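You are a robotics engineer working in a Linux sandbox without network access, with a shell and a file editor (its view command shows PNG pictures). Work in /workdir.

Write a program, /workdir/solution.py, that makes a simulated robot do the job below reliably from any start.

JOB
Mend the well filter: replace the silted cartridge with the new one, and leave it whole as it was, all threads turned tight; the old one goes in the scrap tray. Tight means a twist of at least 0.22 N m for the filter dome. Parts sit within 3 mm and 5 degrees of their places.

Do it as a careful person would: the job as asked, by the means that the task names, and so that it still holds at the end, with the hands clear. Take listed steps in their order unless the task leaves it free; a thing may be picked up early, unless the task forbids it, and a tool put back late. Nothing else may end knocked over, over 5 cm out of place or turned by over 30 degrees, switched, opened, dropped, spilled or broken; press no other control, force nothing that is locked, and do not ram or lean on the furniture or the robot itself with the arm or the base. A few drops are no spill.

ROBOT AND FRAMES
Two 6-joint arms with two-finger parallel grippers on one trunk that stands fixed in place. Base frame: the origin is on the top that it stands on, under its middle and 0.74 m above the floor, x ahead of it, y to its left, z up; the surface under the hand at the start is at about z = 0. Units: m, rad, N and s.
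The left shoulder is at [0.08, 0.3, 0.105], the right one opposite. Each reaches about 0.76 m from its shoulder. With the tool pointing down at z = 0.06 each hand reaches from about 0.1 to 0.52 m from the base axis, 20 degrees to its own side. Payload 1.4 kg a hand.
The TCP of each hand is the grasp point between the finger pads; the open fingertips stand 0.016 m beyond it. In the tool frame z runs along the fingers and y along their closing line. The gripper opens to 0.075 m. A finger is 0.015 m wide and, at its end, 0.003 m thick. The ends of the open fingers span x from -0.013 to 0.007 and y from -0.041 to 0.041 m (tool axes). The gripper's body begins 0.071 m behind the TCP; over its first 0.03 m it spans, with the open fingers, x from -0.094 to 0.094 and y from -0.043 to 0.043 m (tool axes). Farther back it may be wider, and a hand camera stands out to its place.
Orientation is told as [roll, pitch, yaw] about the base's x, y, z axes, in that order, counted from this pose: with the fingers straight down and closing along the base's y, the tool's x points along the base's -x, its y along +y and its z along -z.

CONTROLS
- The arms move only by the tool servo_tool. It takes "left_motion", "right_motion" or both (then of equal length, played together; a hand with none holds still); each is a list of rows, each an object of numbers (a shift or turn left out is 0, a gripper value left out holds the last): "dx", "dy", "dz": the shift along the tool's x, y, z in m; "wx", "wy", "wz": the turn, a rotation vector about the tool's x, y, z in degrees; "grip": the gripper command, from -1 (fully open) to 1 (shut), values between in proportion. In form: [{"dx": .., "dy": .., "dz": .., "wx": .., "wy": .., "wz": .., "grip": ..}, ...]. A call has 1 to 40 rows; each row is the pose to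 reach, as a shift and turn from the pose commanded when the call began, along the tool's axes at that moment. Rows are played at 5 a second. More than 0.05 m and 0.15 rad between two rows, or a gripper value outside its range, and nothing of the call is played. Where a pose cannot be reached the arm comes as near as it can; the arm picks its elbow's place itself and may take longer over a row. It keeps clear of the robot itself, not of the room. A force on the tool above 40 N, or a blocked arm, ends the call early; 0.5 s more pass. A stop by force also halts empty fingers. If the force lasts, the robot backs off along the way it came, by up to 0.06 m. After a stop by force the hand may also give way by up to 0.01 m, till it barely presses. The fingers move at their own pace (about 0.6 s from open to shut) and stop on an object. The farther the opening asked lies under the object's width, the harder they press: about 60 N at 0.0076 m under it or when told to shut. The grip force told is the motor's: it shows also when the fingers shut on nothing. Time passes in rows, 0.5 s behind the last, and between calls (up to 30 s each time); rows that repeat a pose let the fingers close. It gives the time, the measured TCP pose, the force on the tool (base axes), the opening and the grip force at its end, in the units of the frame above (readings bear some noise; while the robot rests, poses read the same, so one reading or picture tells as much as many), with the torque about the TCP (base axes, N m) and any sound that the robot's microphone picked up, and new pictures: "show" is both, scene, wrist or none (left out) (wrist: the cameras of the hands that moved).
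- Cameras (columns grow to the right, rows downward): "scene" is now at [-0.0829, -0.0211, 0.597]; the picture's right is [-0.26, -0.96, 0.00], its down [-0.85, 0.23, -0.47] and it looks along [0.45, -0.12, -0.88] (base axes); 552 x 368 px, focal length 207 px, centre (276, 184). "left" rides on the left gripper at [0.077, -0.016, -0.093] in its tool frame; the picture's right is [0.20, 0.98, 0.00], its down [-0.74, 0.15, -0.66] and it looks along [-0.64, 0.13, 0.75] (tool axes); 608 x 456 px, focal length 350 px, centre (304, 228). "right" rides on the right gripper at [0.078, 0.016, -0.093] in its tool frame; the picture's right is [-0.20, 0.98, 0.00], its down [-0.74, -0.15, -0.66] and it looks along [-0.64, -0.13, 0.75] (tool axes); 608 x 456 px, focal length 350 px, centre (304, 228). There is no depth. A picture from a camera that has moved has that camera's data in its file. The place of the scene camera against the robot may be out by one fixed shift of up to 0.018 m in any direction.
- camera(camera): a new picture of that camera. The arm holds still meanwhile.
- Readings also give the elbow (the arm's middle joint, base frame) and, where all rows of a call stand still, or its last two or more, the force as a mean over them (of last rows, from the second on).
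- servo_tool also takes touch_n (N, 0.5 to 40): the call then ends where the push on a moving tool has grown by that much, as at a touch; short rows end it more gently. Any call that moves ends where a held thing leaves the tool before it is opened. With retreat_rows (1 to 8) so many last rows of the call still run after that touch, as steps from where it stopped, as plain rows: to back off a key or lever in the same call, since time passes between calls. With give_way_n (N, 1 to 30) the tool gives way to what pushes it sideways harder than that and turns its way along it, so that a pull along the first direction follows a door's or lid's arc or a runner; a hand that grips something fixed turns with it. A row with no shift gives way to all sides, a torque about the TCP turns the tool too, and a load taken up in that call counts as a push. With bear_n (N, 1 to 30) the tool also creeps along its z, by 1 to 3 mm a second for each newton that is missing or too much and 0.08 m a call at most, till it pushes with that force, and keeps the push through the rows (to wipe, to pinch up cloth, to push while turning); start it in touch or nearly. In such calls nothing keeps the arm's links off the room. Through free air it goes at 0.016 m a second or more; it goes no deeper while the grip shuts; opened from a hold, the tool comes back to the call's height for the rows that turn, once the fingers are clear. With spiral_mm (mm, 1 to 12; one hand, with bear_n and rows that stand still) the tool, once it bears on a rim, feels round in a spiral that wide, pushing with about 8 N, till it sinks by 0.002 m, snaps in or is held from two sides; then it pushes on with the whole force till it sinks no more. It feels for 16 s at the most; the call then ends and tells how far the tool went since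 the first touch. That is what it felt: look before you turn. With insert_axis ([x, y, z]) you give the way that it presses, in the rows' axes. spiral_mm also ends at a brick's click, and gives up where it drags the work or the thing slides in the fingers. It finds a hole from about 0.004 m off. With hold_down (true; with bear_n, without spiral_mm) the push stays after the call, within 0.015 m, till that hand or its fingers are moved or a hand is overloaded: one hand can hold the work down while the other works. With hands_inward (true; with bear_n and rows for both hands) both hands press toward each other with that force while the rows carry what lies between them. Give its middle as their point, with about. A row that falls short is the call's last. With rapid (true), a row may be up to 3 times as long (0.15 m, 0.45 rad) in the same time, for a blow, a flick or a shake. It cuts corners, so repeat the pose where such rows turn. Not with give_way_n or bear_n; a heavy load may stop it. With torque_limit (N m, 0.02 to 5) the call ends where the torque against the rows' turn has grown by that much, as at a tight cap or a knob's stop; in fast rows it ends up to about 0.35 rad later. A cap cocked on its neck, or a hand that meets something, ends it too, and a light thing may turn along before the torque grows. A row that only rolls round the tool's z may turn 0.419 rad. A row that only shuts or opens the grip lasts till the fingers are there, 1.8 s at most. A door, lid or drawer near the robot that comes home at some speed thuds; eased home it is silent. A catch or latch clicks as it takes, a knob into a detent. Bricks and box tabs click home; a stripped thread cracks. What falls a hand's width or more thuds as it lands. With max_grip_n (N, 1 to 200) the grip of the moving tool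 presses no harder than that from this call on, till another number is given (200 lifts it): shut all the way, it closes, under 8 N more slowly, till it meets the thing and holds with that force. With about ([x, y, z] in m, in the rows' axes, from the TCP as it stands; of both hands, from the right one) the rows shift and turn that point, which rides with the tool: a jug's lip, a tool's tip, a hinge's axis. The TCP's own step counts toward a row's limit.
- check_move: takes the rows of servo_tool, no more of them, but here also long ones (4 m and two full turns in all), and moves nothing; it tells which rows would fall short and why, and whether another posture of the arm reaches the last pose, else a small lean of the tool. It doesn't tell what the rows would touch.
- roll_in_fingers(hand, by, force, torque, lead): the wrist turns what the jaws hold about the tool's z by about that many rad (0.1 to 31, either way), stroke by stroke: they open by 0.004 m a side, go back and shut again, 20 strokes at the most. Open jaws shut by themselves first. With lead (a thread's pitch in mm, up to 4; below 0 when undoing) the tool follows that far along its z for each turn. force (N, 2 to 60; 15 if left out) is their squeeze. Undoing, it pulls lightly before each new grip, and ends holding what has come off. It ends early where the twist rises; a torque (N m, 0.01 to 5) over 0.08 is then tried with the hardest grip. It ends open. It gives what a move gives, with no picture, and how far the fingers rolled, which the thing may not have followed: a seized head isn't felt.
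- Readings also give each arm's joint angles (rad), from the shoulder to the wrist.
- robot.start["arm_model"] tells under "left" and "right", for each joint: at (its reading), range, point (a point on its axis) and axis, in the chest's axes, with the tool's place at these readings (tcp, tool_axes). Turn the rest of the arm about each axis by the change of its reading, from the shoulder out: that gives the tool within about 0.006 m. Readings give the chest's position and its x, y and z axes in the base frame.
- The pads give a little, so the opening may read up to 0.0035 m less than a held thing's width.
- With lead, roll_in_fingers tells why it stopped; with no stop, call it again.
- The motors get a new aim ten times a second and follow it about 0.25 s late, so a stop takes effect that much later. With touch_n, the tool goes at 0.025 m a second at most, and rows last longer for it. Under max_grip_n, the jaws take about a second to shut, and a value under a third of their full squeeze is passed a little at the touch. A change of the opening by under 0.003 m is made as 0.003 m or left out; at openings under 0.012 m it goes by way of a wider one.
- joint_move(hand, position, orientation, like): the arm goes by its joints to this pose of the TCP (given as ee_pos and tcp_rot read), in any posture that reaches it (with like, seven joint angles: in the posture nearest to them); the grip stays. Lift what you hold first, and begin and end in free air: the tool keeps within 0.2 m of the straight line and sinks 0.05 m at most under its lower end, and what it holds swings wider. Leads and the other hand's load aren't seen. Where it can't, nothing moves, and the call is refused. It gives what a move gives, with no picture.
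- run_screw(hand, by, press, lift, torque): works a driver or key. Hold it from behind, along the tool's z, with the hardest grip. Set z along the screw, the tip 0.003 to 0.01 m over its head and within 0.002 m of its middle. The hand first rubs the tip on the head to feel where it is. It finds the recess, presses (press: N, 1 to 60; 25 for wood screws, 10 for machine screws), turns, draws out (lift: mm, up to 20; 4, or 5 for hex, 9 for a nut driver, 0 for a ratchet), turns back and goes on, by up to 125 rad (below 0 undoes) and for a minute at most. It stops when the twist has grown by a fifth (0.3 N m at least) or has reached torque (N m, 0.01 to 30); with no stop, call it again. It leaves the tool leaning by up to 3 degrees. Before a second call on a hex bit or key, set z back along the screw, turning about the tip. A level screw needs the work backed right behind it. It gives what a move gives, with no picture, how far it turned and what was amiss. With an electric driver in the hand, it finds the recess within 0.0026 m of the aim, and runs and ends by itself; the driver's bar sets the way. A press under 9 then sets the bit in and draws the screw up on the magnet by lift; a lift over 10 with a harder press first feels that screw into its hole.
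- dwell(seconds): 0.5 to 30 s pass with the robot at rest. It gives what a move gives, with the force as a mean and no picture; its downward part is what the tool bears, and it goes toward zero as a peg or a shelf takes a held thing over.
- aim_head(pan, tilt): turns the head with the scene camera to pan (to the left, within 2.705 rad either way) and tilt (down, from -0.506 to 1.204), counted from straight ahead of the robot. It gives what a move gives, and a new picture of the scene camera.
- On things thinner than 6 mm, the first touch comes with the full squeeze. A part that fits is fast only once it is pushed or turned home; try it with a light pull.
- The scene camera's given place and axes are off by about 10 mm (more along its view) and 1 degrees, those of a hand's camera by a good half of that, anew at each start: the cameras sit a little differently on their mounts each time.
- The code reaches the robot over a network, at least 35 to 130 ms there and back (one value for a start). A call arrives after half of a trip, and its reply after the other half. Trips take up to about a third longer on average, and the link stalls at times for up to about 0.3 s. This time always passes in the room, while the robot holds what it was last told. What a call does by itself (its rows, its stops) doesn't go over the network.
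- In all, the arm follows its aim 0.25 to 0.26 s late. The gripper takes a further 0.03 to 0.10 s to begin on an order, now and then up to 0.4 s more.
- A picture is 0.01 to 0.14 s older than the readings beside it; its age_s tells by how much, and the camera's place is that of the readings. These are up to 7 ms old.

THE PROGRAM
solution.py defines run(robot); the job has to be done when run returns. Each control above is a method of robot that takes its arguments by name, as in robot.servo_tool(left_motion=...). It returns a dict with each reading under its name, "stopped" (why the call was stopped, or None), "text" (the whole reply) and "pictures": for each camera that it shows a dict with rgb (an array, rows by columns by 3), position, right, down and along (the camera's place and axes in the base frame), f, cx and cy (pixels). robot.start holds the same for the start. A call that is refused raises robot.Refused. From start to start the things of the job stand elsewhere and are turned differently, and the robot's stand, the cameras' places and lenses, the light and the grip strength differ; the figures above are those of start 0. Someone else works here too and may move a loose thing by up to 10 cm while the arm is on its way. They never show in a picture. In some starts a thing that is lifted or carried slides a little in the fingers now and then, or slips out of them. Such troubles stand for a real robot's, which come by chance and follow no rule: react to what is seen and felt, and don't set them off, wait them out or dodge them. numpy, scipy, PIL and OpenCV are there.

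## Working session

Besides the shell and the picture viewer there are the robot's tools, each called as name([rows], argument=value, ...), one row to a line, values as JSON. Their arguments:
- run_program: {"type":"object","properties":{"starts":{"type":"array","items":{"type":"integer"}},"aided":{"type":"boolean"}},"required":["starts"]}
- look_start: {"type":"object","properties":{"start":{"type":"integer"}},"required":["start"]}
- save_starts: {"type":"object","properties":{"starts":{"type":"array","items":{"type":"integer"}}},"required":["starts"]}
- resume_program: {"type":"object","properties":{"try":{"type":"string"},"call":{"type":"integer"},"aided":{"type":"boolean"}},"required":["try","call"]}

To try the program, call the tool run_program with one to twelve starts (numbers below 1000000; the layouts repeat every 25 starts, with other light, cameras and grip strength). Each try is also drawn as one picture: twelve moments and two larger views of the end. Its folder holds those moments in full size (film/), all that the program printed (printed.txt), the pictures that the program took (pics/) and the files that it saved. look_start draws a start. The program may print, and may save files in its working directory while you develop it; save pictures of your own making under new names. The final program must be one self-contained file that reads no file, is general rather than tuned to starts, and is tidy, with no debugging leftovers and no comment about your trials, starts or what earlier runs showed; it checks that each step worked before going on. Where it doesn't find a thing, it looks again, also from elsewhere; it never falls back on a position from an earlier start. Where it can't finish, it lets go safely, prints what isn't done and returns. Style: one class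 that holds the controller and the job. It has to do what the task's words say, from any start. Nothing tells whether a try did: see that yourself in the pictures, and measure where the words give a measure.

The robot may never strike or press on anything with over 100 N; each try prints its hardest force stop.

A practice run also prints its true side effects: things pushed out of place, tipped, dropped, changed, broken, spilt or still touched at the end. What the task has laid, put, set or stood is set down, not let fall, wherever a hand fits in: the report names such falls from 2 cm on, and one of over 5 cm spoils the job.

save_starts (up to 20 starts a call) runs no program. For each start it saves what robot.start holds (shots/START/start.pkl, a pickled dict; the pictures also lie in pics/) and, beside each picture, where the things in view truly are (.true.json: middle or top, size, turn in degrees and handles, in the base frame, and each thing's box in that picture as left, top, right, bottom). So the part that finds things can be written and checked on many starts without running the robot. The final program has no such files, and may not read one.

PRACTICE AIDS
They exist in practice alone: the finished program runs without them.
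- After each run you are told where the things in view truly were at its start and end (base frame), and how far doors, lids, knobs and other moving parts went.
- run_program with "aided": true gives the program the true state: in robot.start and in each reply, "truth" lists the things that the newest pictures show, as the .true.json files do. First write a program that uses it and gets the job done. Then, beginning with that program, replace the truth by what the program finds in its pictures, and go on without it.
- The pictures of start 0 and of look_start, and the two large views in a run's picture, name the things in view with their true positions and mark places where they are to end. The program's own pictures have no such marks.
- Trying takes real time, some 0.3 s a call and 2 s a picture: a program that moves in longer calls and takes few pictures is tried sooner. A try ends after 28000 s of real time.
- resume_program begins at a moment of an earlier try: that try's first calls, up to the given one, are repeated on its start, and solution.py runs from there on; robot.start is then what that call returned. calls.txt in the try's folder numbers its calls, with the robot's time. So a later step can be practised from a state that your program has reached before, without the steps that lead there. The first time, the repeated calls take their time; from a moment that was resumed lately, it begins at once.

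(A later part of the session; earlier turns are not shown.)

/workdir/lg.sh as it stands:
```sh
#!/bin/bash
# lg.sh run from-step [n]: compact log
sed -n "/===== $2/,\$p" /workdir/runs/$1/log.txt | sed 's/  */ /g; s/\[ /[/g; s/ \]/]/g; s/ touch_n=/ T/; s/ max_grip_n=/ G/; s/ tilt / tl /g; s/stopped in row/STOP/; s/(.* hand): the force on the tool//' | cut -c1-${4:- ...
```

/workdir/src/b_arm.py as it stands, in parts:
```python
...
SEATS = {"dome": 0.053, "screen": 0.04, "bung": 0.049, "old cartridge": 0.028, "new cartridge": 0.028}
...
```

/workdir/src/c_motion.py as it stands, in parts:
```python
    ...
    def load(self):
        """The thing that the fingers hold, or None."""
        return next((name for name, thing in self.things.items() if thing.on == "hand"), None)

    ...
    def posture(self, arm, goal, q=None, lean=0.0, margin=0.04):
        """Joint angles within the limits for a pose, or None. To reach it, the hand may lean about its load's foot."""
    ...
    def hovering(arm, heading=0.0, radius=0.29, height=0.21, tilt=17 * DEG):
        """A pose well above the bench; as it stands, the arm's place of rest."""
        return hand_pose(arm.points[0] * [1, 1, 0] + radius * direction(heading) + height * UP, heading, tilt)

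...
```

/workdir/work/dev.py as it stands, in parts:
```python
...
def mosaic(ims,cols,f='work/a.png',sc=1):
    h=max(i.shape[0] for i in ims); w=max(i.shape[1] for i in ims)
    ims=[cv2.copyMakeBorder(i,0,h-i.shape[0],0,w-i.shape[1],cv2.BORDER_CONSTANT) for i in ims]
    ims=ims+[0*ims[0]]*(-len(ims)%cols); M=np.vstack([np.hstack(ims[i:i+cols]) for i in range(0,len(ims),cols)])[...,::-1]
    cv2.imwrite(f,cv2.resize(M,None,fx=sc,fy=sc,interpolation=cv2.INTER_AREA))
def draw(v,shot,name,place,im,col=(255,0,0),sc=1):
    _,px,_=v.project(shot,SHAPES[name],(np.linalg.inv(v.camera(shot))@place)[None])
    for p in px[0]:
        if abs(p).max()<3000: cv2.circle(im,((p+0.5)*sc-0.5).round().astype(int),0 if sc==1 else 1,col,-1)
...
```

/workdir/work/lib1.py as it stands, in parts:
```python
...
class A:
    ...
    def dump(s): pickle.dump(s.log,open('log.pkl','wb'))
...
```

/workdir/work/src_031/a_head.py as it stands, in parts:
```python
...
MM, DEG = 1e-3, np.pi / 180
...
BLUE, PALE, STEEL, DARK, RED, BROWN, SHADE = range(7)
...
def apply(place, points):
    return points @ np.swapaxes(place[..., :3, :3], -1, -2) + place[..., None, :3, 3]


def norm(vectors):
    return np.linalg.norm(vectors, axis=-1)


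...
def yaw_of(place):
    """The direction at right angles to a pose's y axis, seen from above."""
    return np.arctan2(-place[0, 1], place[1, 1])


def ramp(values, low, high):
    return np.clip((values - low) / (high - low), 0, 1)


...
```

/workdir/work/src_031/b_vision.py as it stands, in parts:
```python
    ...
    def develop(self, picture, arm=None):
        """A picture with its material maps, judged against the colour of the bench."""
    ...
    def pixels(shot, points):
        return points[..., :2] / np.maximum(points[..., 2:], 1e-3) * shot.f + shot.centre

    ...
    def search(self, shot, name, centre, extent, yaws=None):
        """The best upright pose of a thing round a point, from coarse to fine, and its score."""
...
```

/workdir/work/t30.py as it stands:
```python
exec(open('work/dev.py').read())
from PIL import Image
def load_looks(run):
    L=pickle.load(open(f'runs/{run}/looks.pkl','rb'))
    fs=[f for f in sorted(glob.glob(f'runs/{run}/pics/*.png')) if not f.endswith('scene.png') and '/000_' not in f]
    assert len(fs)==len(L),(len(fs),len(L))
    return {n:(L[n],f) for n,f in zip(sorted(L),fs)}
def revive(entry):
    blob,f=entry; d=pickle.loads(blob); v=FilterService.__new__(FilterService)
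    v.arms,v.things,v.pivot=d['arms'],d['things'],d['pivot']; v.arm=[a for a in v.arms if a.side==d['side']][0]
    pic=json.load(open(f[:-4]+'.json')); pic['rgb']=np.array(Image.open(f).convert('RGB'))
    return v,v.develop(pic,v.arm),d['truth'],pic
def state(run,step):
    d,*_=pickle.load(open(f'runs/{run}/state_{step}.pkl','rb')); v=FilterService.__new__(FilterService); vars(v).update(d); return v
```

run_program(starts=[147,125,140,146,126,127,129,135,138,139,172,141], aided=true)

```text
start 147: the program ran to its end; ended at 681 s after 385 calls; force stops 0; side effects: none; picture: runs/032_start147/film.png
truly, at the start (base frame, m): new cartridge middle [0.324, 0.051, 0.035], turned 137.0 degrees; wire screen middle [0.2, 0.15, 0.071], turned -90.0 degrees; filter dome middle [0.2, 0.15, 0.102], turned -90.0 degrees; scrap top [0.22, -0.24, 0.004], turned -90.0 degrees; leaflet middle [0.517, 0.148, 0.133], turned -79.0 degrees; scrap tray middle [0.22, -0.24, 0.018], turned -90.0 degrees; seal grease box middle [0.615, -0.59, 0.028], turned -75.0 degrees
truly, at the end (base frame, m): wire screen middle [0.201, 0.149, 0.07], turned -90.0 degrees; filter dome middle [0.2, 0.15, 0.102], turned -51.0 degrees; silted cartridge middle [0.238, -0.194, 0.039], turned -168.0 degrees; scrap top [0.22, -0.24, 0.004], turned -90.0 degrees; scrap tray middle [0.22, -0.24, 0.018], turned -90.0 degrees; leaflet middle [0.517, 0.148, 0.133], turned -79.0 degrees
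calls 385 real 832

start 125: the program ran to its end; ended at 655 s after 358 calls; force stops 0; side effects: none; picture: runs/032_start125/film.png
truly, at the start (base frame, m): new cartridge middle [0.073, -0.091, 0.035], turned -170.0 degrees; wire screen middle [0.25, 0.1, 0.071], turned -90.0 degrees; filter dome middle [0.25, 0.1, 0.102], turned -90.0 degrees; silted cartridge middle [0.25, 0.1, 0.063], turned -90.0 degrees; scrap top [0.27, -0.29, 0.004], turned -90.0 degrees; scrap tray middle [0.27, -0.29, 0.018], turned -90.0 degrees; leaflet middle [0.568, 0.021, 0.133], turned -106.0 degrees; seal grease box middle [0.665, -0.64, 0.028], turned -75.0 degrees
truly, at the end (base frame, m): new cartridge middle [0.25, 0.1, 0.063], turned 158.0 degrees; wire screen middle [0.249, 0.1, 0.071], turned -137.0 degrees; filter dome middle [0.25, 0.1, 0.102], turned 40.0 degrees; silted cartridge middle [0.271, -0.291, 0.039], turned -138.0 degrees; scrap top [0.27, -0.29, 0.004], turned -90.0 degrees; scrap tray middle [0.27, -0.29, 0.018], turned -90.0 degrees; leaflet middle [0.568, 0.021, 0.133], turned -106.0 degrees
calls 358 real 840

start 140: the program ran to its end; ended at 626 s after 359 calls; force stops 0; side effects: none; picture: runs/032_start140/film.png
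truly, at the start (base frame, m): new cartridge middle [0.319, 0.386, 0.035], turned 40.0 degrees; wire screen middle [0.389, 0.318, 0.071], turned -135.0 degrees; sealing bung middle [0.389, 0.318, 0.106], turned -135.0 degrees; filter dome middle [0.389, 0.318, 0.102], turned -135.0 degrees; silted cartridge middle [0.389, 0.318, 0.063], turned -135.0 degrees; scrap top [0.214, 0.1, 0.004], turned 126.0 degrees; scrap tray middle [0.214, 0.1, 0.018], turned 126.0 degrees; leaflet middle [0.569, 0.02, 0.133], turned -148.0 degrees
truly, at the end (base frame, m): new cartridge middle [0.389, 0.319, 0.063], turned 55.0 degrees; wire screen middle [0.39, 0.319, 0.071], turned -134.0 degrees; filter dome middle [0.389, 0.318, 0.102], turned 6.0 degrees; silted cartridge middle [0.213, 0.102, 0.039], turned 171.0 degrees; leaflet middle [0.569, 0.02, 0.133], turned -148.0 degrees; scrap tray middle [0.214, 0.1, 0.018], turned 126.0 degrees
calls 359 real 799

start 146: the program ran to its end; ended at 511 s after 299 calls; force stops 0; side effects: none; picture: runs/032_start146/film.png
truly, at the start (base frame, m): new cartridge middle [0.124, -0.012, 0.035], turned 46.0 degrees; wire screen middle [0.25, 0.1, 0.071], turned -90.0 degrees; filter dome middle [0.25, 0.1, 0.102], turned -90.0 degrees; scrap top [0.27, -0.29, 0.004], turned -90.0 degrees; scrap tray middle [0.27, -0.29, 0.018], turned -90.0 degrees; leaflet middle [0.536, 0.077, 0.133], turned -85.0 degrees; seal grease box middle [0.665, -0.64, 0.028], turned -75.0 degrees
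truly, at the end (base frame, m): wire screen middle [0.248, 0.1, 0.071], turned -90.0 degrees; sealing bung middle [0.249, 0.1, 0.106], turned -90.0 degrees; filter dome middle [0.25, 0.1, 0.111], turned -76.0 degrees; silted cartridge middle [0.269, -0.289, 0.039], turned -122.0 degrees; scrap top [0.27, -0.29, 0.004], turned -90.0 degrees; scrap tray middle [0.27, -0.29, 0.018], turned -90.0 degrees; leaflet middle [0.536, 0.077, 0.133], turned -85.0 degrees
Stopped, because the dome's rib couldn't be gripped. Not done: tighten the dome
calls 299 real 640

start 126: the program ran to its end; ended at 497 s after 293 calls; force stops 0; side effects: none; picture: runs/032_start126/film.png
truly, at the start (base frame, m): new cartridge middle [0.409, -0.229, 0.035], turned 39.0 degrees; wire screen middle [0.247, -0.177, 0.071], turned -45.0 degrees; filter dome middle [0.247, -0.177, 0.102], turned -45.0 degrees; scrap tray middle [0.537, -0.438, 0.018], turned -45.0 degrees; leaflet middle [0.532, -0.028, 0.133], turned -37.0 degrees
truly, at the end (base frame, m): wire screen middle [0.248, -0.176, 0.071], turned -45.0 degrees; filter dome middle [0.247, -0.177, 0.111], turned 37.0 degrees; silted cartridge middle [0.48, -0.414, 0.039], turned -64.0 degrees; scrap tray middle [0.537, -0.438, 0.018], turned -45.0 degrees; leaflet middle [0.532, -0.028, 0.133], turned -37.0 degrees
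Stopped, because the dome's rib couldn't be gripped. Not done: tighten the dome
calls 293 real 633

start 127: the program ran to its end; ended at 671 s after 356 calls; force stops 0; side effects: none; picture: runs/032_start127/film.png
truly, at the start (base frame, m): new cartridge middle [0.355, -0.348, 0.035], turned 86.0 degrees; wire screen middle [0.212, -0.212, 0.071], turned -45.0 degrees; filter dome middle [0.212, -0.212, 0.102], turned -45.0 degrees; scrap top [0.502, -0.474, 0.004], turned -45.0 degrees; leaflet middle [0.464, -0.139, 0.133], turned -39.0 degrees; scrap tray middle [0.502, -0.474, 0.018], turned -45.0 degrees
truly, at the end (base frame, m): wire screen middle [0.213, -0.213, 0.071], turned 9.0 degrees; filter dome middle [0.212, -0.212, 0.111], turned 32.0 degrees; silted cartridge middle [0.452, -0.461, 0.039], turned -127.0 degrees; leaflet middle [0.464, -0.139, 0.133], turned -39.0 degrees; scrap tray middle [0.502, -0.474, 0.018], turned -45.0 degrees
Trying again, because the old cartridge slipped out of the fingers.
Trying again, because the tray isn't where it was.
Trying again, because the dome slipped out of the fingers.
Stopped, because the dome's rib couldn't be gripped. Not done: tighten the dome
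calls 356 real 888

start 129: the program ran to its end; ended at 667 s after 372 calls; force stops 0; side effects: none; picture: runs/032_start129/film.png
truly, at the start (base frame, m): new cartridge middle [0.334, 0.124, 0.035], turned 77.0 degrees; wire screen middle [0.212, 0.212, 0.071], turned 45.0 degrees; filter dome middle [0.212, 0.212, 0.102], turned 45.0 degrees; scrap top [0.474, 0.502, 0.004], turned 45.0 degrees; scrap tray middle [0.474, 0.502, 0.018], turned 45.0 degrees
truly, at the end (base frame, m): wire screen middle [0.212, 0.213, 0.071], turned 44.0 degrees; filter dome middle [0.212, 0.212, 0.102], turned 147.0 degrees; silted cartridge middle [0.444, 0.5, 0.039], turned 58.0 degrees; scrap tray middle [0.474, 0.502, 0.018], turned 45.0 degrees; leaflet middle [-0.015, 0.505, 0.133], turned 48.0 degrees
calls 372 real 823

start 135: the program ran to its end; ended at 633 s after 363 calls; force stops 0; side effects: none; picture: runs/032_start135/film.png
truly, at the start (base frame, m): new cartridge middle [0.386, -0.152, 0.035], turned -138.0 degrees; wire screen middle [0.283, -0.212, 0.071], turned -45.0 degrees; filter dome middle [0.283, -0.212, 0.102], turned -40.0 degrees; silted cartridge middle [0.283, -0.212, 0.063], turned -45.0 degrees; scrap top [0.429, -0.431, 0.004], turned -54.0 degrees; scrap tray middle [0.429, -0.431, 0.018], turned -54.0 degrees; leaflet middle [0.555, -0.002, 0.133], turned -45.0 degrees
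truly, at the end (base frame, m): wire screen middle [0.283, -0.213, 0.071], turned -47.0 degrees; filter dome middle [0.283, -0.212, 0.102], turned 122.0 degrees; silted cartridge middle [0.43, -0.43, 0.039], turned -93.0 degrees; scrap top [0.429, -0.431, 0.004], turned -54.0 degrees; scrap tray middle [0.429, -0.431, 0.018], turned -54.0 degrees; leaflet middle [0.555, -0.002, 0.133], turned -45.0 degrees
calls 363 real 796

start 138: the program ran to its end; ended at 471 s after 290 calls; force stops 0; side effects: none; picture: runs/032_start138/film.png
truly, at the start (base frame, m): new cartridge middle [0.438, -0.327, 0.035], turned 163.0 degrees; wire screen middle [0.283, -0.212, 0.071], turned -45.0 degrees; filter dome middle [0.283, -0.212, 0.102], turned -40.0 degrees; leaflet middle [0.475, -0.101, 0.133], turned -50.0 degrees; scrap tray middle [0.573, -0.474, 0.018], turned -45.0 degrees
truly, at the end (base frame, m): wire screen middle [0.284, -0.212, 0.071], turned -47.0 degrees; filter dome middle [0.283, -0.212, 0.111], turned 22.0 degrees; silted cartridge middle [0.529, -0.457, 0.039], turned -86.0 degrees; leaflet middle [0.475, -0.101, 0.133], turned -50.0 degrees; scrap tray middle [0.573, -0.474, 0.018], turned -45.0 degrees
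Stopped, because the dome's rib couldn't be gripped. Not done: tighten the dome
calls 290 real 613

start 139: the program ran to its end; ended at 41 s after 23 calls; force stops 0; side effects: none; picture: runs/032_start139/film.png
truly, at the start (base frame, m): new cartridge middle [0.239, -0.369, 0.035], turned 46.0 degrees; wire screen middle [0.247, -0.177, 0.071], turned -45.0 degrees; filter dome middle [0.247, -0.177, 0.102], turned -45.0 degrees; scrap tray middle [0.537, -0.438, 0.018], turned -45.0 degrees; leaflet middle [0.584, -0.111, 0.133], turned -37.0 degrees
truly, at the end (base frame, m): new cartridge middle [0.239, -0.369, 0.035], turned 46.0 degrees; wire screen middle [0.247, -0.177, 0.071], turned -45.0 degrees; filter dome middle [0.247, -0.177, 0.102], turned -45.0 degrees; scrap top [0.537, -0.438, 0.004], turned -45.0 degrees; scrap tray middle [0.537, -0.438, 0.018], turned -45.0 degrees; leaflet middle [0.584, -0.111, 0.133], turned -37.0 degrees
Stopped, because the hand's camera doesn't make out the filter. Not done: survey the bench, unscrew the dome, set the dome aside, set the screen aside, scrap the old cartridge, fit the new cartridge, refit the screen, refit the dome, tighten the dome
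calls 23 real 62

start 172: the program ran to its end; ended at 354 s after 174 calls; force stops 0; side effects: none; picture: runs/032_start172/film.png
truly, at the start (base frame, m): new cartridge middle [0.324, 0.051, 0.035], turned 137.0 degrees; wire screen middle [0.2, 0.15, 0.071], turned -90.0 degrees; filter dome middle [0.2, 0.15, 0.102], turned -90.0 degrees; scrap top [0.22, -0.24, 0.004], turned -90.0 degrees; leaflet middle [0.517, 0.148, 0.133], turned -79.0 degrees; scrap tray middle [0.22, -0.24, 0.018], turned -90.0 degrees; seal grease box middle [0.615, -0.59, 0.028], turned -75.0 degrees
truly, at the end (base frame, m): new cartridge middle [0.324, 0.051, 0.035], turned 137.0 degrees; wire screen middle [0.342, 0.472, 0.031], turned -13.0 degrees; sealing bung middle [0.342, 0.471, 0.066], turned -13.0 degrees; filter dome middle [0.141, -0.028, 0.049], turned -75.0 degrees; silted cartridge middle [0.2, 0.15, 0.063], turned -90.0 degrees; scrap top [0.22, -0.24, 0.004], turned -90.0 degrees; scrap tray middle [0.22, -0.24, 0.018], turned -90.0 degrees; leaflet middle [0.517, 0.148, 0.133], turned -79.0 degrees; seal grease box middle [0.615, -0.59, 0.028], turned -75.0 degrees
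Trying again, because there is no clear way for the arm.
Trying again, because there is no clear way for the arm.
Trying again, because there is no clear way for the arm.
Trying again, because there is no clear way for the arm.
Stopped, because there is no clear way for the arm. Not done: scrap the old cartridge, fit the new cartridge, refit the screen, refit the dome, tighten the dome
calls 174 real 522

start 141: the program ran to its end; ended at 528 s after 306 calls; force stops 0; side effects: none; picture: runs/032_start141/film.png
truly, at the start (base frame, m): new cartridge middle [0.224, -0.141, 0.035], turned 113.0 degrees; wire screen middle [0.25, 0.1, 0.071], turned -90.0 degrees; filter dome middle [0.25, 0.1, 0.102], turned -90.0 degrees; scrap top [0.27, -0.29, 0.004], turned -90.0 degrees; scrap tray middle [0.27, -0.29, 0.018], turned -90.0 degrees; leaflet middle [0.598, 0.035, 0.133], turned -99.0 degrees; seal grease box middle [0.665, -0.64, 0.028], turned -75.0 degrees
truly, at the end (base frame, m): wire screen middle [0.251, 0.099, 0.071], turned -92.0 degrees; sealing bung middle [0.25, 0.1, 0.106], turned -92.0 degrees; filter dome middle [0.25, 0.1, 0.111], turned -67.0 degrees; silted cartridge middle [0.267, -0.289, 0.039], turned -125.0 degrees; scrap top [0.27, -0.29, 0.004], turned -90.0 degrees; scrap tray middle [0.27, -0.29, 0.018], turned -90.0 degrees; leaflet middle [0.598, 0.035, 0.133], turned -99.0 degrees
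Trying again, because the dome slipped out of the fingers.
Stopped, because the dome's rib couldn't be gripped. Not done: tighten the dome
calls 306 real 699
```

```bash
cd /workdir && ./lg.sh 032_start146 tighten_the_dome 40 190; echo; ./lg.sh 032_start147 tighten_the_dome 32 190
```

```text
274 ===== tighten_the_dome
275 t=474 l n=8 [-2.3 1.2 182.3] yaw -45 tl 2.6 F [0 -1 2] Mz -0.05 w 0.0745 
275 START_THREAD [602s]
276 t=474 l n=2 [1.4 -0.7 167.5] yaw -47 tl 0.4 F [-3 4 -2] Mz 0.05 w 0.0745 
277 fit True {'filter': 0.92, 'dome': 0.79} tool [0.5 0.2 -0.] moved [-0.2 0. 0.1] err[-0.1 0.3 -0.4] tl 0.2/0 dyaw -1 true 43
277 fit True {'filter': 0.92, 'dome': 0.77} tool [-0. -0. -0.] moved [-0. 0. 0.] err[-0.1 0.3 -0.3] tl 0.2/0 dyaw -0 true 43
278 t=476 l n=3 [-1. -0.3 158.8] yaw -47 tl 0.3 F [5 -6 3] Mz -0.05 w 0.0745 
279 t=478 l n=4 G200 [0.4 -0.5 159.3] yaw -47 tl 0.4 F [-2 3 0] Mz -0.07 w 0.0126 
280 t=482 l n=15 [20.1 -8.3 156.6] yaw 50 tl 5.0 F [-1 0 0] Mz 0.06 w 0.0 STOP 15 (left hand): the held thing left the tool; the commanded pose is now the measured one
280 twist -> 1.677
281 t=483 l n=2 [39.8 -19.6 160.1] yaw 50 tl 10.5 F [7 -1 5] Mz -0.13 w 0.0742 
282 t=484 l n=1 [35. -13.9 165.5] yaw 49 tl 8.8 F [1 3 -5] Mz -0.04 w 0.0745 
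283 t=490 l n=29 [-10.2 5.2 169.7] yaw -130 tl 2.5 F [4 -3 3] Mz 0.05 w 0.0749 
284 fit True {'filter': 0.92, 'dome': 0.5} tool [0.7 -0.1 -0.1] moved [-0.2 -0.6 0.2] err[-0.5 0. -0.3] tl 0.5/1 dyaw -56 true 15
284 fit True {'filter': 0.92, 'dome': 0.69} tool [0. -0. 0.] moved [0. -0. -0.1] err[-0.5 -0. -0.4] tl 0.6/1 dyaw 0 true 15
285 t=493 l n=9 [-1.4 0.1 160.5] yaw -76 tl 0.4 F [-5 3 -4] Mz -0.01 w 0.0749 
286 t=494 l n=2 [-0.1 -0.3 159.4] yaw -75 tl 0.3 F [-4 4 -2] Mz -0.02 w 0.0749 
287 t=496 l n=4 G200 [1. -1.2 159.1] yaw -75 tl 0.4 F [1 -2 2] Mz -0.09 w 0.0126 
288 t=500 l n=20 [15.1 -12.5 155.6] yaw 23 tl 4.6 F [-2 2 -3] Mz 0.05 w 0.0 STOP 16 (left hand): the held thing left the tool; the commanded pose is now the measured one
288 twist -> 1.696
289 t=501 l n=2 [25.1 -23.8 158.5] yaw 23 tl 8.4 F [2 -3 3] Mz 0.02 w 0.0745 
290 t=502 l n=1 [21.6 -17.8 166.3] yaw 22 tl 6.7 F [-3 2 -4] Mz 0.01 w 0.0749 
290 SCREW_ON [630s]
291 t=503 l n=2 [19.2 -11.8 167.4] yaw 23 tl 5.0 F [4 -2 -2] Mz -0.19 w 0.0745 
292 fit False {'filter': 0.38, 'dome': 0.47} tool [0. 0. 0.] moved [0. 0. 0.] err[0. 0. -0.5] tl 0.0/0 dyaw -82 true 14
293 t=504 l n=2 [18.7 -12. 167.8] yaw 23 tl 5.4 F [12 -7 4] Mz -0.21 w 0.0745 
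294 fit False {'filter': 0.35, 'dome': 0.47} tool [0. 0. 0.] moved [0. 0. 0.] err[0. 0. -0.5] tl 0.0/0 dyaw -82 true 14
295 t=505 l n=2 [18.7 -12. 167.5] yaw 23 tl 5.3 F [6 -2 1] Mz -0.1 w 0.0745 
296 fit False {'filter': 0.24, 'dome': 0.48} tool [0. 0. 0.] moved [0. 0. 0.] err[0. 0. -0.5] tl 0.0/0 dyaw -82 true 14
296 FREE_HAND [636s]
297 t=506 l n=2 [18.8 -11.9 167.4] yaw 23 tl 5.3 F [4 -2 1] Mz -0.1 w 0.0745 
298 t=507 l n=2 [11.1 -12.3 198.4] yaw 22 tl 5.5 F [-2 3 -4] Mz 0.06 w 0.0749 
299 t=511 l n=15 [105.8 184.2 208.3] yaw 0 tl 16.5 F [6 -2 4] Mz 0.03 w 0.0749 

287 ===== tighten_the_dome
288 t=485 l n=9 [-0.5 -0.5 180.3] yaw -50 tl 4.6 F [1 1 2] Mz -0.06 w 0.0748 
288 START_THREAD [638s]
289 t=486 l n=2 [0.1 1.2 169.3] yaw -49 tl 1.5 F [-1 0 1] Mz -0.06 w 0.0748 
290 fit True {'filter': 0.89, 'dome': 0.87} tool [-0.5 -0.3 -0.1] moved [0.4 -0.5 0.1] err[-0.2 0.4 -0.4] tl 0.3/0 dyaw -0 true 40
290 fit True {'filter': 0.91, 'dome': 0.87} tool [0. -0. -0.] moved [-0. -0. 0.] err[-0.2 0.3 -0.4] tl 0.3/0 dyaw 0 true 40
291 t=487 l n=3 [0.3 0.2 159.5] yaw -49 tl 0.2 F [-1 1 2] Mz -0.09 w 0.0748 
292 t=489 l n=4 G200 [0.2 -0.1 159.1] yaw -49 tl 0.3 F [-1 1 1] Mz -0.03 w 0.0122 
293 t=493 l n=15 [3.8 -2.2 165.9] yaw 3 tl 9.9 F [0 0 11] Mz -1.61 w 0.0354 STOP 15 (left hand): the arm was blocked (hand on something outside); the commanded pose is now the 
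293 twist -> 0.908
294 t=494 l n=2 [2.4 -0.7 162.9] yaw 8 tl 7.9 F [-1 1 0] Mz -0.06 w 0.0748 
295 t=495 l n=1 [1.7 0.1 172.5] yaw 9 tl 7.9 F [-3 2 -3] Mz -0.02 w 0.0748 
296 t=496 l n=2 [-0.5 0.2 168.7] yaw 4 tl 1.5 F [-2 3 -5] Mz 0.06 w 0.0748 
297 fit False {'filter': 0.92, 'dome': 0.49} tool [0. 0. 0.] moved [0. 0. 0.] err[0. 0. -0.5] tl 0.0/0 dyaw 50 true 42
298 t=497 l n=2 [1.4 -0.7 168.9] yaw 2 tl 2.3 F [-3 2 -2] Mz 0.05 w 0.0748 
299 fit True {'filter': 0.94, 'dome': 0.52} tool [0.1 0.1 0.] moved [-0.5 -0.1 0.] err[-0.5 -0. -0.5] tl 0.1/0 dyaw 50 true 42
299 fit True {'filter': 0.93, 'dome': 0.78} tool [-0.1 -0. -0.] moved [-0.1 -0.1 0.1] err[-0.6 -0. -0.4] tl 0.1/0 dyaw -0 true 42
300 t=499 l n=8 [2.1 -2.2 158.] yaw -47 tl 0.3 F [1 0 2] Mz 0.06 w 0.0748 
301 t=500 l n=2 [2. -2. 159.] yaw -48 tl 0.5 F [3 -4 3] Mz 0.03 w 0.0748 
302 t=501 l n=2 [0. -0.3 158.4] yaw -48 tl 0.4 F [4 -4 2] Mz 0.0 w 0.0748 
303 t=503 l n=4 G200 [-0.5 -0. 158.4] yaw -48 tl 0.5 F [5 -4 4] Mz 0.06 w 0.0126 
304 t=507 l n=16 [2.9 -1.9 165.2] yaw 3 tl 9.7 F [-1 1 8] Mz -1.69 w 0.0367 STOP 16 (left hand): the arm was blocked (hand on something outside); the commanded pose is now the 
304 twist -> 0.891
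305 t=508 l n=2 [0.5 -0.6 163.5] yaw 7 tl 7.9 F [0 -2 2] Mz -0.11 w 0.0748 
306 t=509 l n=1 [-0.5 -1.1 173.5] yaw 7 tl 7.7 F [-2 2 -4] Mz -0.07 w 0.0748 
306 SCREW_ON [663s]
307 t=510 l n=2 [-0.8 1.6 169.4] yaw 5 tl 1.8 F [-3 2 -3] Mz 0.05 w 0.0748 
308 fit True {'filter': 0.91, 'dome': 0.51} tool [0.5 -0.4 -0.] moved [-0.6 -0.1 0.1] err[-0.6 -0.1 -0.4] tl 0.0/0 dyaw 51 true 42
308 fit True {'filter': 0.92, 'dome': 0.75} tool [-0. -0.1 -0.] moved [-0.1 -0.1 0.1] err[-0.7 -0.2 -0.2] tl 0.1/0 dyaw -0 true 42
309 t=512 l n=9 [3. -1.5 157.2] yaw -47 tl 0.3 F [0 1 2] Mz 0.04 w 0.0748 
310 t=513 l n=2 [0.2 0.8 158.] yaw -49 tl 0.6 F [4 -3 3] Mz 0.09 w 0.0748 
311 t=514 l n=2 [0.6 -1. 159.] yaw -49 tl 0.9 F [-2 4 -3] Mz 0.01 w 0.0748 
```

```bash
cd /workdir && ./lg.sh 032_start139 survey 50 190; echo; ./lg.sh 032_start172 scrap_the 50 190
```

```text
0 ===== survey_the_bench
1 t=2 l n=6 [349.8 299.5 209.1] yaw 0 tl 16.8 F [5 0 3] Mz 0.11 w 0.0749 
2 t=4 r n=5 [352.6 -300.5 208.] yaw -0 tl 17.0 F [2 0 -1] Mz -0.07 w 0.0749 
3 search leaflet scene 0.79 [558.1 -126.9 0.] -37
4 search leaflet scene 0.37 [790. -441.9 0.] -44
5 search leaflet scene 0.68 [566.9 -126.9 0.] -37
6 search dome scene 0.67 [242. -193. 53.] 0
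6 search filter scene 0.32 [247. -193. 0.] -23
6 CALIBRATE [19s]
7 t=14 r n=10 [-62.7 -36.7 201.] yaw 31 tl 14.9 F [1 0 2] Mz 0.11 w 0.0749 
8 fit True {'finger': 0.97} tool [0. -0. 0.] moved 
8 search filter hand 0.28 [-6.3 8.8 0.] -26
8 fit False {'filter': 0.48, 'dome': 0.57} tool [0. 0. 0.] moved [0. 0. 0.] 
9 t=18 r n=13 [-23.9 -64.7 179.5] yaw 69 tl 11.2 F [0 1 3] Mz -0.07 w 0.0749 
10 fit True {'finger': 1.0} tool [0. 0. 0.] moved 
10 search filter hand 0.18 [-55. -15. 0.] -22
10 fit False {'filter': 0.19, 'dome': 0.18} tool [0. 0. 0.] moved [0. 0. 0.] 
11 t=21 r n=10 [9.5 -59.4 179.4] yaw 99 tl 13.6 F [1 2 3] Mz -0.08 w 0.0749 
12 fit True {'finger': 1.0} tool [0. 0. -0.] moved 
12 search filter hand 0.23 [56.3 10. 0.] -25
12 fit False {'filter': 0.32, 'dome': 0.65} tool [0. 0. 0.] moved [0. 0. 0.] 
13 t=26 r n=18 [-60.4 -36. 179.5] yaw 30 tl 25.2 F [2 0 3] Mz 0.07 w 0.0749 
14 fit True {'finger': 0.97} tool [0. 0. 0.] moved 
14 search filter hand 0.32 [-2.5 0. 0.] -23
14 fit False {'filter': 0.46, 'dome': 0.7} tool [0. 0. 0.] moved [0. 0. 0.] 
15 t=29 r n=14 [-67.5 15. 180.3] yaw -10 tl 12.0 F [-1 -1 -1] Mz 0.02 w 0.0749 
16 fit True {'finger': 1.0} tool [-0. 0. -0.] moved 
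16 search filter hand 0.27 [3.7 0. 0.] -25
16 fit False {'filter': 0.39, 'dome': 0.56} tool [0. 0. 0.] moved [0. 0. 0.] 
17 t=32 r n=9 [-46.9 37.2 179.4] yaw -40 tl 6.9 F [-1 -2 -1] Mz 0.03 w 0.0749 
18 fit True {'finger': 0.97} tool [0. 0. -0.] moved 
18 search filter hand 0.26 [75. -42.5 0.] -25
18 fit False {'filter': 0.25, 'dome': 0.1} tool [0. 0. 0.] moved [0. 0. 0.] 
19 t=37 r n=22 [-35.5 -19.2 191.2] yaw 30 tl 9.6 F [2 1 1] Mz -0.04 w 0.0749 
20 fit True {'finger': 1.0} tool [-0. 0. 0.] moved 
20 search filter hand 0.16 [-66.2 40. 0.] -23
20 fit False {'filter': 0.38, 'dome': 0.56} tool [0. 0. 0.] moved [0. 0. 0.] 
20 FREE_HAND [58s]
21 t=38 r n=2 [30.7 -59.1 191.2] yaw 30 tl 9.6 F [2 2 2] Mz -0.07 w 0.0749 
22 t=39 r n=1 [32.1 -58.8 199.7] yaw 30 tl 10.0 F [-5 -1 -4] Mz -0.03 w 0.0749 
23 t=41 r n=8 [101.9 -106.2 210.8] yaw -0 tl 16.7 F [-6 0 -4] Mz 0.07 w 0.0749 

148 ===== scrap_the_old_cartridge
148 SCRAP_PLACE [402s]
148 plan -> (right 0.384 1.273)
149 t=278 l n=15 [149.5 142.9 210.] yaw 0 tl 17.2 F [6 1 4] Mz -0.06 w 0.075 
149 CALIBRATE [407s]
150 t=284 r n=24 [-21.2 -68. 201.2] yaw 73 tl 16.7 F [-3 -9 -6] Mz 0.06 w 0.075 
151 fit True {'finger': 1.0} tool [0. -0. -0.] moved 
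151 search filter hand 0.72 [1.3 6.3 0.] -89
151 fit True {'filter': 0.93, 'old ca': 0.9} tool [-2.8 9. -5.7] moved [0. 0. 0.] 
152 t=287 r n=12 [27.2 -64.6 178.1] yaw 112 tl 17.4 F [-5 -7 -4] Mz -0.08 w 0.075 
153 fit True {'filter': 0.86, 'old ca': 0.83} tool [0.3 0.5 0.6] moved [0. 0. 0.] 
154 t=290 r n=10 [47.6 -35.3 181.9] yaw 142 tl 20.6 F [-4 -9 -5] Mz 0.02 w 0.075 
155 fit True {'filter': 0.91, 'old ca': 0.78} tool [0.9 -0.5 -0.5] moved [0. 0. 0.] 
156 t=294 r n=17 [-21.1 -67.2 177.7] yaw 73 tl 24.7 F [3 8 5] Mz 0.04 w 0.075 
157 fit True {'filter': 0.94, 'old ca': 0.89} tool [0.6 -0.4 -0.6] moved [0. 0. 0.] 
158 t=298 r n=12 [-59. -39.2 178.6] yaw 33 tl 15.7 F [3 10 4] Mz 0.03 w 0.075 
159 fit True {'filter': 0.94, 'old ca': 0.85} tool [1.2 -0.5 -0.7] moved [0. 0. 0.] 
160 t=301 r n=10 [-60.8 -0.5 183.9] yaw 3 tl 18.6 F [-2 -10 -6] Mz 0.05 w 0.075 
161 fit True {'filter': 0.94, 'old ca': 0.89} tool [-1.1 0.2 -0.1] moved [0. 0. 0.] 
162 t=305 r n=17 [-10.7 -39.1 187.5] yaw 73 tl 23.4 F [3 9 6] Mz -0.04 w 0.075 
163 fit True {'filter': 0.91, 'old ca': 0.89} tool [-1. 0.2 -0.2] moved [0. 0. 0.] 
163 travel -> False
163 travel -> False
163 FREE_HAND [452s]
164 t=312 r n=2 [-11.7 -39.1 187.5] yaw 73 tl 23.4 F [3 7 4] Mz -0.04 w 0.075 
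165 t=313 r n=1 [-10.2 -36.2 203.5] yaw 73 tl 24.9 F [-2 -8 -6] Mz 0.0 w 0.075 
165 SCRAP_PLACE [459s]
165 plan -> (right 0.384 1.272)
165 travel -> False
165 travel -> False
165 FREE_HAND [470s]
166 t=322 r n=2 [-11. -38.9 202.9] yaw 73 tl 24.1 F [-2 -5 -4] Mz -0.02 w 0.075 
167 t=322 r n=1 [-11. -38.9 202.9] yaw 73 tl 24.1 F [-2 -5 -3] Mz 0.02 w 0.075 
167 SCRAP_PLACE [476s]
167 plan -> (right 0.384 1.272)
167 travel -> False
167 travel -> False
167 FREE_HAND [483s]
168 t=330 r n=2 [-10.9 -38.8 202.8] yaw 73 tl 24.1 F [-1 -4 -2] Mz -0.02 w 0.075 
169 t=331 r n=1 [-10.9 -38.8 202.8] yaw 73 tl 24.1 F [-2 -3 -2] Mz -0.01 w 0.075 
169 SCRAP_PLACE [489s]
169 plan -> (right 0.384 1.272)
169 travel -> False
169 travel -> False
169 FREE_HAND [499s]
170 t=339 r n=2 [-10.9 -38.8 202.7] yaw 73 tl 24.1 F [0 -2 -2] Mz -0.01 w 0.075 
171 t=340 r n=1 [-10.9 -38.8 202.7] yaw 73 tl 24.1 F [-1 -2 -1] Mz -0.04 w 0.075 
171 SCRAP_PLACE [505s]
171 plan -> (right 0.384 1.272)
171 travel -> False
```

```bash
cd /workdir && ls runs/032_start139/pics | head -30 | tr '\n' ' '; cat > work/t62.py <<'E'
exec(open('work/t30.py').read())
run=sys.argv[1]
v=state(run,'survey_the_bench')
for a in v.arms: a.q=a.rest=v.posture(a,v.hovering(a),lean=25*DEG)
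fs=sorted(glob.glob(f'runs/{run}/pics/*scene.png')); f=fs[4]
pic=json.load(open(f[:-4]+'.json')); pic['rgb']=np.array(Image.open(f).convert('RGB'))
shot=v.develop(pic); dome,top=v.search(shot,'dome',(0.3,0,SEATS['dome']),0.7)
P,s=v.search(shot,'filter',dome[:3,3]*[1,1,0],0.02); print(dome[:3,3],P[:3,3],yaw_of(P)/DEG,s)
for y in range(-60,-10,5):
    Q,s=v.search(shot,'filter',dome[:3,3]*[1,1,0],0.02,[y*DEG]); print(y,Q[:3,3],round(yaw_of(Q)/DEG),round(s,3))
sc=5; im=cv2.resize(pic['rgb'],None,fx=sc,fy=sc,interpolation=cv2.INTER_CUBIC); draw(v,shot,'filter',P,im,(255,0,0),sc)
c=(v.pixels(shot,apply(np.linalg.inv(shot.given),P[None,:3,3]))[0]*sc).astype(int)
cr=lambda m:m[c[1]-300:c[1]+300,c[0]-300:c[0]+300]
M=cv2.resize((np.moveaxis(shot.maps[[PALE,DARK,BLUE]],0,-1)*255*(0.5+0.5*shot.open[...,None])).astype(np.uint8),None,fx=sc,fy=sc)
mosaic([cr(im),cr(M)],2)
E
python work/t62.py 032_start139
```

```text
000_left.json 000_left.png 000_right.json 000_right.png 000_scene.json 000_scene.png 003_scene.json 003_scene.png 004_scene.json 004_scene.png 005_scene.json 005_scene.png 006_scene.json 006_scene.png 008_right.json 008_right.png 011_right.json 011_right.png 013_right.json 013_right.png 016_right.json 016_right.png 018_right.json 018_right.png 021_right.json 021_right.png 024_right.json 024_right.png [ 0.242 -0.193  0.053] [ 0.247 -0.193  0.   ] -23.3861494450511 0.3188934326171875
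-60 [ 0.246 -0.192  0.   ] -59 0.276
-55 [ 0.246 -0.193  0.   ] -57 0.266
-50 [ 0.243 -0.196  0.   ] -48 0.306
-45 [ 0.243 -0.196  0.   ] -47 0.309
-40 [ 0.246 -0.192  0.   ] -42 0.287
-35 [ 0.246 -0.193  0.   ] -34 0.283
-30 [ 0.246 -0.193  0.   ] -32 0.276
-25 [ 0.247 -0.193  0.   ] -23 0.319
-20 [ 0.247 -0.193  0.   ] -22 0.315
-15 [ 0.246 -0.194  0.   ] -17 0.283
```

View /workdir/work/a.png

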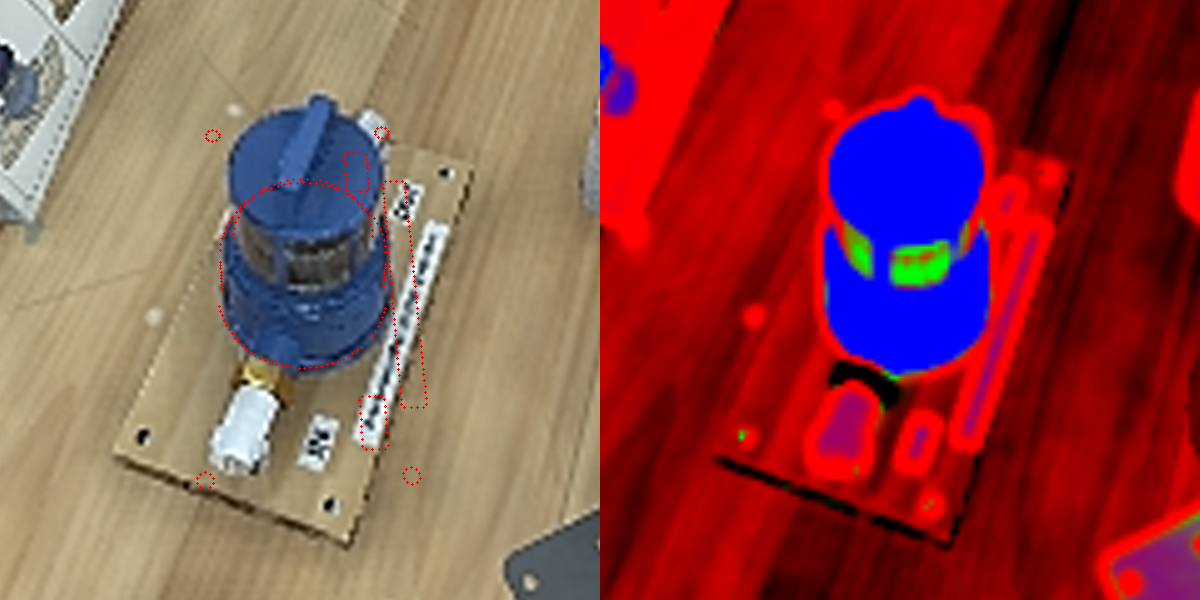

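```bash
cd /workdir && cat > work/t63.py <<'E'
exec(open('work/t30.py').read())
run=sys.argv[1]
ims=[]
for f in (f'runs/{run}/pics/006_scene.png',f'runs/{run}/pics/008_right.png'):
    rgb=np.array(Image.open(f).convert('RGB')); r,g,b=np.moveaxis(np.log(cv2.GaussianBlur(rgb.astype(np.float32),(0,0),.7)+8),-1,0); cool=b-r
    m=(cool>-1.1)&(cool<-.38); print(np.median(cool[m]),m.mean(),np.histogram(cool,np.arange(-1.3,0.3,.1))[0])
    ims+=[rgb,cv2.applyColorMap((ramp(cool,-1.2,0.2)*255).astype(np.uint8),cv2.COLORMAP_JET)[...,::-1]]
mosaic(ims,2)
E
python work/t63.py 032_start139
```

```text
-0.62378573 0.43645144139886577 [ 1022  4536 22416 16084  1307  1801  3782 13701 24763 38562 25538  2337  5151 23019 16384]
-0.5382395 0.46145328370267774 [ 3268  9607  7404  3160  3028  1581 17215 55194 39533  3673  6647 37628 56069 13829  1333]
```

View /workdir/work/a.png

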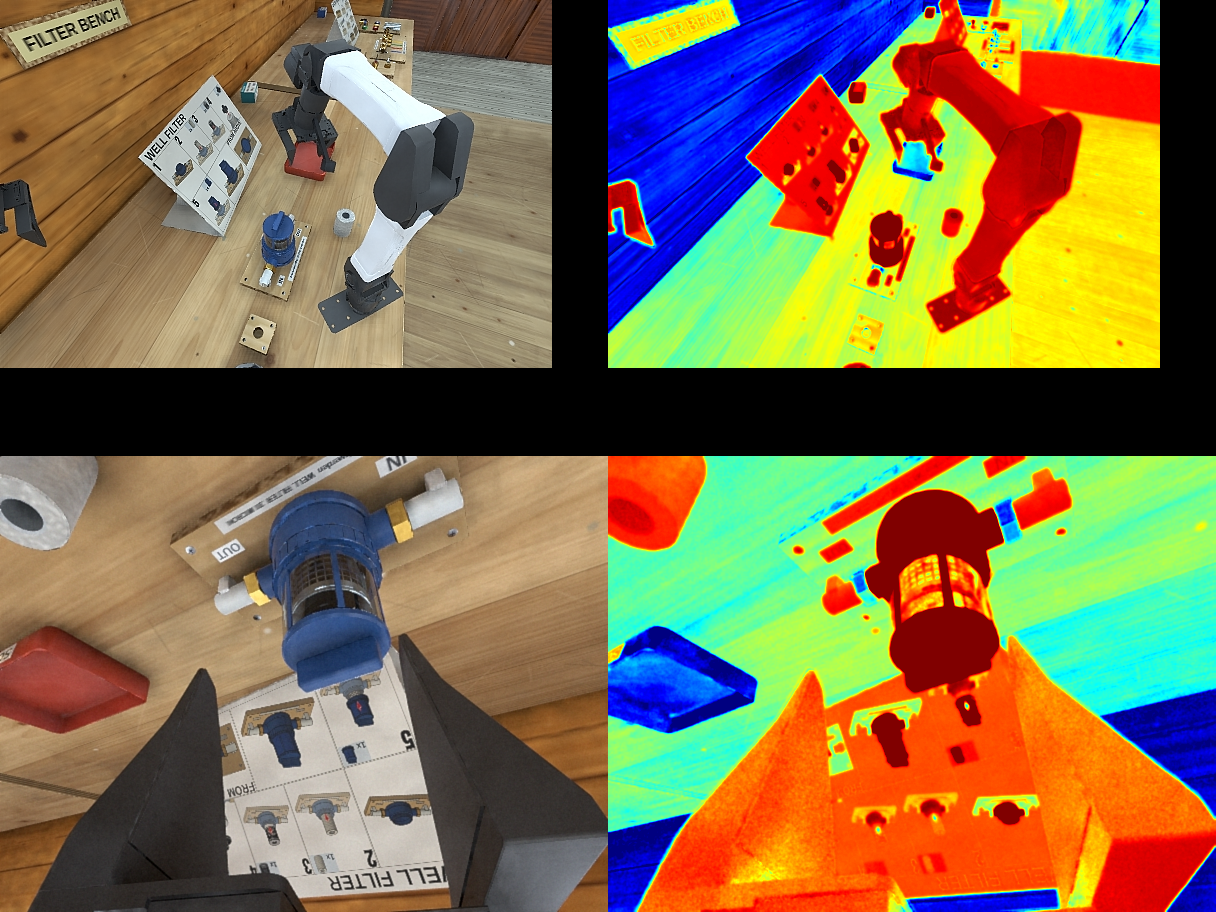

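```bash
cd /workdir && cat > work/t64.py <<'E'
exec(open('work/dev.py').read())
from PIL import Image
def refs(f):
    pic=json.load(open(f[:-4]+'.json')); rgb=np.array(Image.open(f).convert('RGB'))[::2,::2]
    r,g,b=np.moveaxis(np.log(cv2.GaussianBlur(rgb.astype(np.float32),(0,0),.5)+8),-1,0); cool=b-r; tint=g-.6*r-.4*b
    m=(cool>-1.1)&(cool<-.38); old=np.median(cool[m]) if m.any() else np.nan
    H,W=cool.shape; u,v=np.meshgrid(np.arange(W)*2,np.arange(H)*2)
    d=((u-pic['cx'])[...,None]*np.array(pic['right'])+(v-pic['cy'])[...,None]*np.array(pic['down']))/pic['f']+np.array(pic['along'])
    p=np.array(pic['position']); t=-p[2]/np.minimum(d[...,2],-1e-3); X=p+t[...,None]*d
    if 'scene' in f: geo=(abs(X[...,0]-.275)<.175)&(abs(X[...,1])<.3)
    else: geo=norm(X[...,:2]-p[:2])<.25
    w=geo&(cool>-1.1)&(cool<-.25)
    neutral=cool[(cool>-.3)&(cool<.3)]
    return old,np.median(cool[w]),np.median(tint[w]),w.sum()/geo.sum(),np.median(neutral)
out={}
seen=set()
for run in sorted(glob.glob('runs/0[23]*'))[::-1]:
    s=run.split('start')[-1]
    if s in seen or not s.isdigit(): continue
    for cam in('scene','left','right'):
        fs=sorted(glob.glob(f'{run}/pics/*_{cam}.png'))
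        if len(fs)<4: continue
        seen.add(s)
        R=np.array([refs(f) for f in fs[1::max(1,len(fs)//10)]]); out[s,cam]=R
pickle.dump(out,open('work/t64.pkl','wb'))
rows=sorted([(np.median(R[:,1]),k,R) for k,R in out.items()],key=lambda r:r[0])
print(len(rows))
for m,k,R in rows[:8]+rows[len(rows)//2:len(rows)//2+3]+rows[-14:]:
    print(k,f"geo {m:.2f} [{R[:,1].min():.2f} {R[:,1].max():.2f}] old {np.median(R[:,0]):.2f} [{R[:,0].min():.2f} {R[:,0].max():.2f}] tint {np.median(R[:,2]):.2f} [{R[:,2].min():.2f}] share {R[:,3].min():.2f} neutral {np.median(R[:,4]):.2f}")
for cam in 'scene','hand':
    R=np.vstack([R for k,R in out.items() if (k[1]=='scene')==(cam=='scene')]); print(cam,len(R),np.percentile(R[:,0]-R[:,1],[0,1,5,50,95,99,100]))
E
time python work/t64.py
```

```text
127
('116', 'right') geo -0.77 [-0.85 -0.75] old -0.76 [-0.82 -0.75] tint -0.04 [-0.12] share 0.71 neutral -0.23
('103', 'right') geo -0.77 [-0.85 -0.73] old -0.77 [-0.82 -0.75] tint -0.06 [-0.07] share 0.52 neutral -0.24
('102', 'scene') geo -0.76 [-0.77 -0.73] old -0.67 [-0.72 -0.66] tint -0.02 [-0.02] share 0.70 neutral -0.20
('39', 'scene') geo -0.75 [-0.75 -0.75] old -0.67 [-0.67 -0.67] tint -0.02 [-0.02] share 0.94 neutral -0.19
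('99', 'left') geo -0.75 [-0.77 -0.73] old -0.76 [-0.77 -0.74] tint 0.05 [0.04] share 0.73 neutral -0.24
('63', 'right') geo -0.75 [-0.78 -0.73] old -0.75 [-0.77 -0.73] tint -0.01 [-0.02] share 0.68 neutral -0.22
('79', 'left') geo -0.74 [-0.81 -0.72] old -0.75 [-0.80 -0.74] tint 0.00 [-0.02] share 0.50 neutral -0.23
('48', 'left') geo -0.72 [-0.74 -0.69] old -0.73 [-0.75 -0.69] tint -0.04 [-0.05] share 0.66 neutral -0.25
('66', 'left') geo -0.59 [-0.62 -0.58] old -0.62 [-0.65 -0.59] tint 0.02 [0.02] share 0.69 neutral -0.17
('68', 'scene') geo -0.59 [-0.60 -0.57] old -0.58 [-0.62 -0.53] tint 0.01 [0.01] share 0.77 neutral -0.10
('140', 'left') geo -0.59 [-0.62 -0.58] old -0.60 [-0.62 -0.58] tint -0.00 [-0.01] share 0.62 neutral -0.17
('114', 'right') geo -0.49 [-0.54 -0.48] old -0.51 [-0.57 -0.49] tint 0.01 [-0.00] share 0.57 neutral -0.12
('74', 'right') geo -0.49 [-0.71 -0.48] old -0.51 [-0.59 -0.50] tint 0.02 [-0.32] share 0.63 neutral -0.12
('104', 'scene') geo -0.48 [-0.51 -0.48] old -0.50 [-0.57 -0.49] tint 0.03 [0.03] share 0.80 neutral -0.06
('85', 'scene') geo -0.48 [-0.49 -0.46] old -0.54 [-0.58 -0.52] tint 0.01 [0.01] share 0.73 neutral 0.01
('85', 'right') geo -0.47 [-0.51 -0.45] old -0.49 [-0.54 -0.46] tint 0.01 [0.01] share 0.56 neutral -0.06
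('96', 'scene') geo -0.47 [-0.48 -0.47] old -0.45 [-0.46 -0.44] tint -0.01 [-0.01] share 0.81 neutral 0.01
('52', 'right') geo -0.46 [-0.47 -0.44] old -0.48 [-0.54 -0.47] tint 0.04 [0.04] share 0.33 neutral -0.05
('91', 'right') geo -0.45 [-0.70 -0.42] old -0.48 [-0.64 -0.46] tint 0.00 [-0.37] share 0.61 neutral -0.05
('104', 'left') geo -0.45 [-0.47 -0.43] old -0.46 [-0.48 -0.45] tint 0.03 [0.03] share 0.51 neutral -0.04
('96', 'left') geo -0.45 [-0.47 -0.44] old -0.47 [-0.53 -0.45] tint -0.01 [-0.02] share 0.57 neutral -0.04
('15', 'left') geo -0.44 [-0.45 -0.41] old -0.45 [-0.46 -0.44] tint 0.03 [0.03] share 0.57 neutral -0.03
('139', 'scene') geo -0.41 [-0.43 -0.38] old -0.63 [-0.76 -0.50] tint 0.03 [0.03] share 0.74 neutral 0.01
('91', 'left') geo -0.41 [-0.44 -0.40] old -0.45 [-0.48 -0.42] tint 0.02 [0.02] share 0.44 neutral -0.01
('96', 'right') geo -0.40 [-0.53 -0.38] old -0.44 [-0.51 -0.43] tint 0.01 [-0.15] share 0.64 neutral -0.02
scene 354 [-0.358 -0.121 -0.027  0.031  0.106  0.121  0.127]
hand 924 [-0.097 -0.069 -0.038 -0.009  0.014  0.056  0.186]
real	0m22.327s
user	0m17.676s
sys	0m3.090s
```

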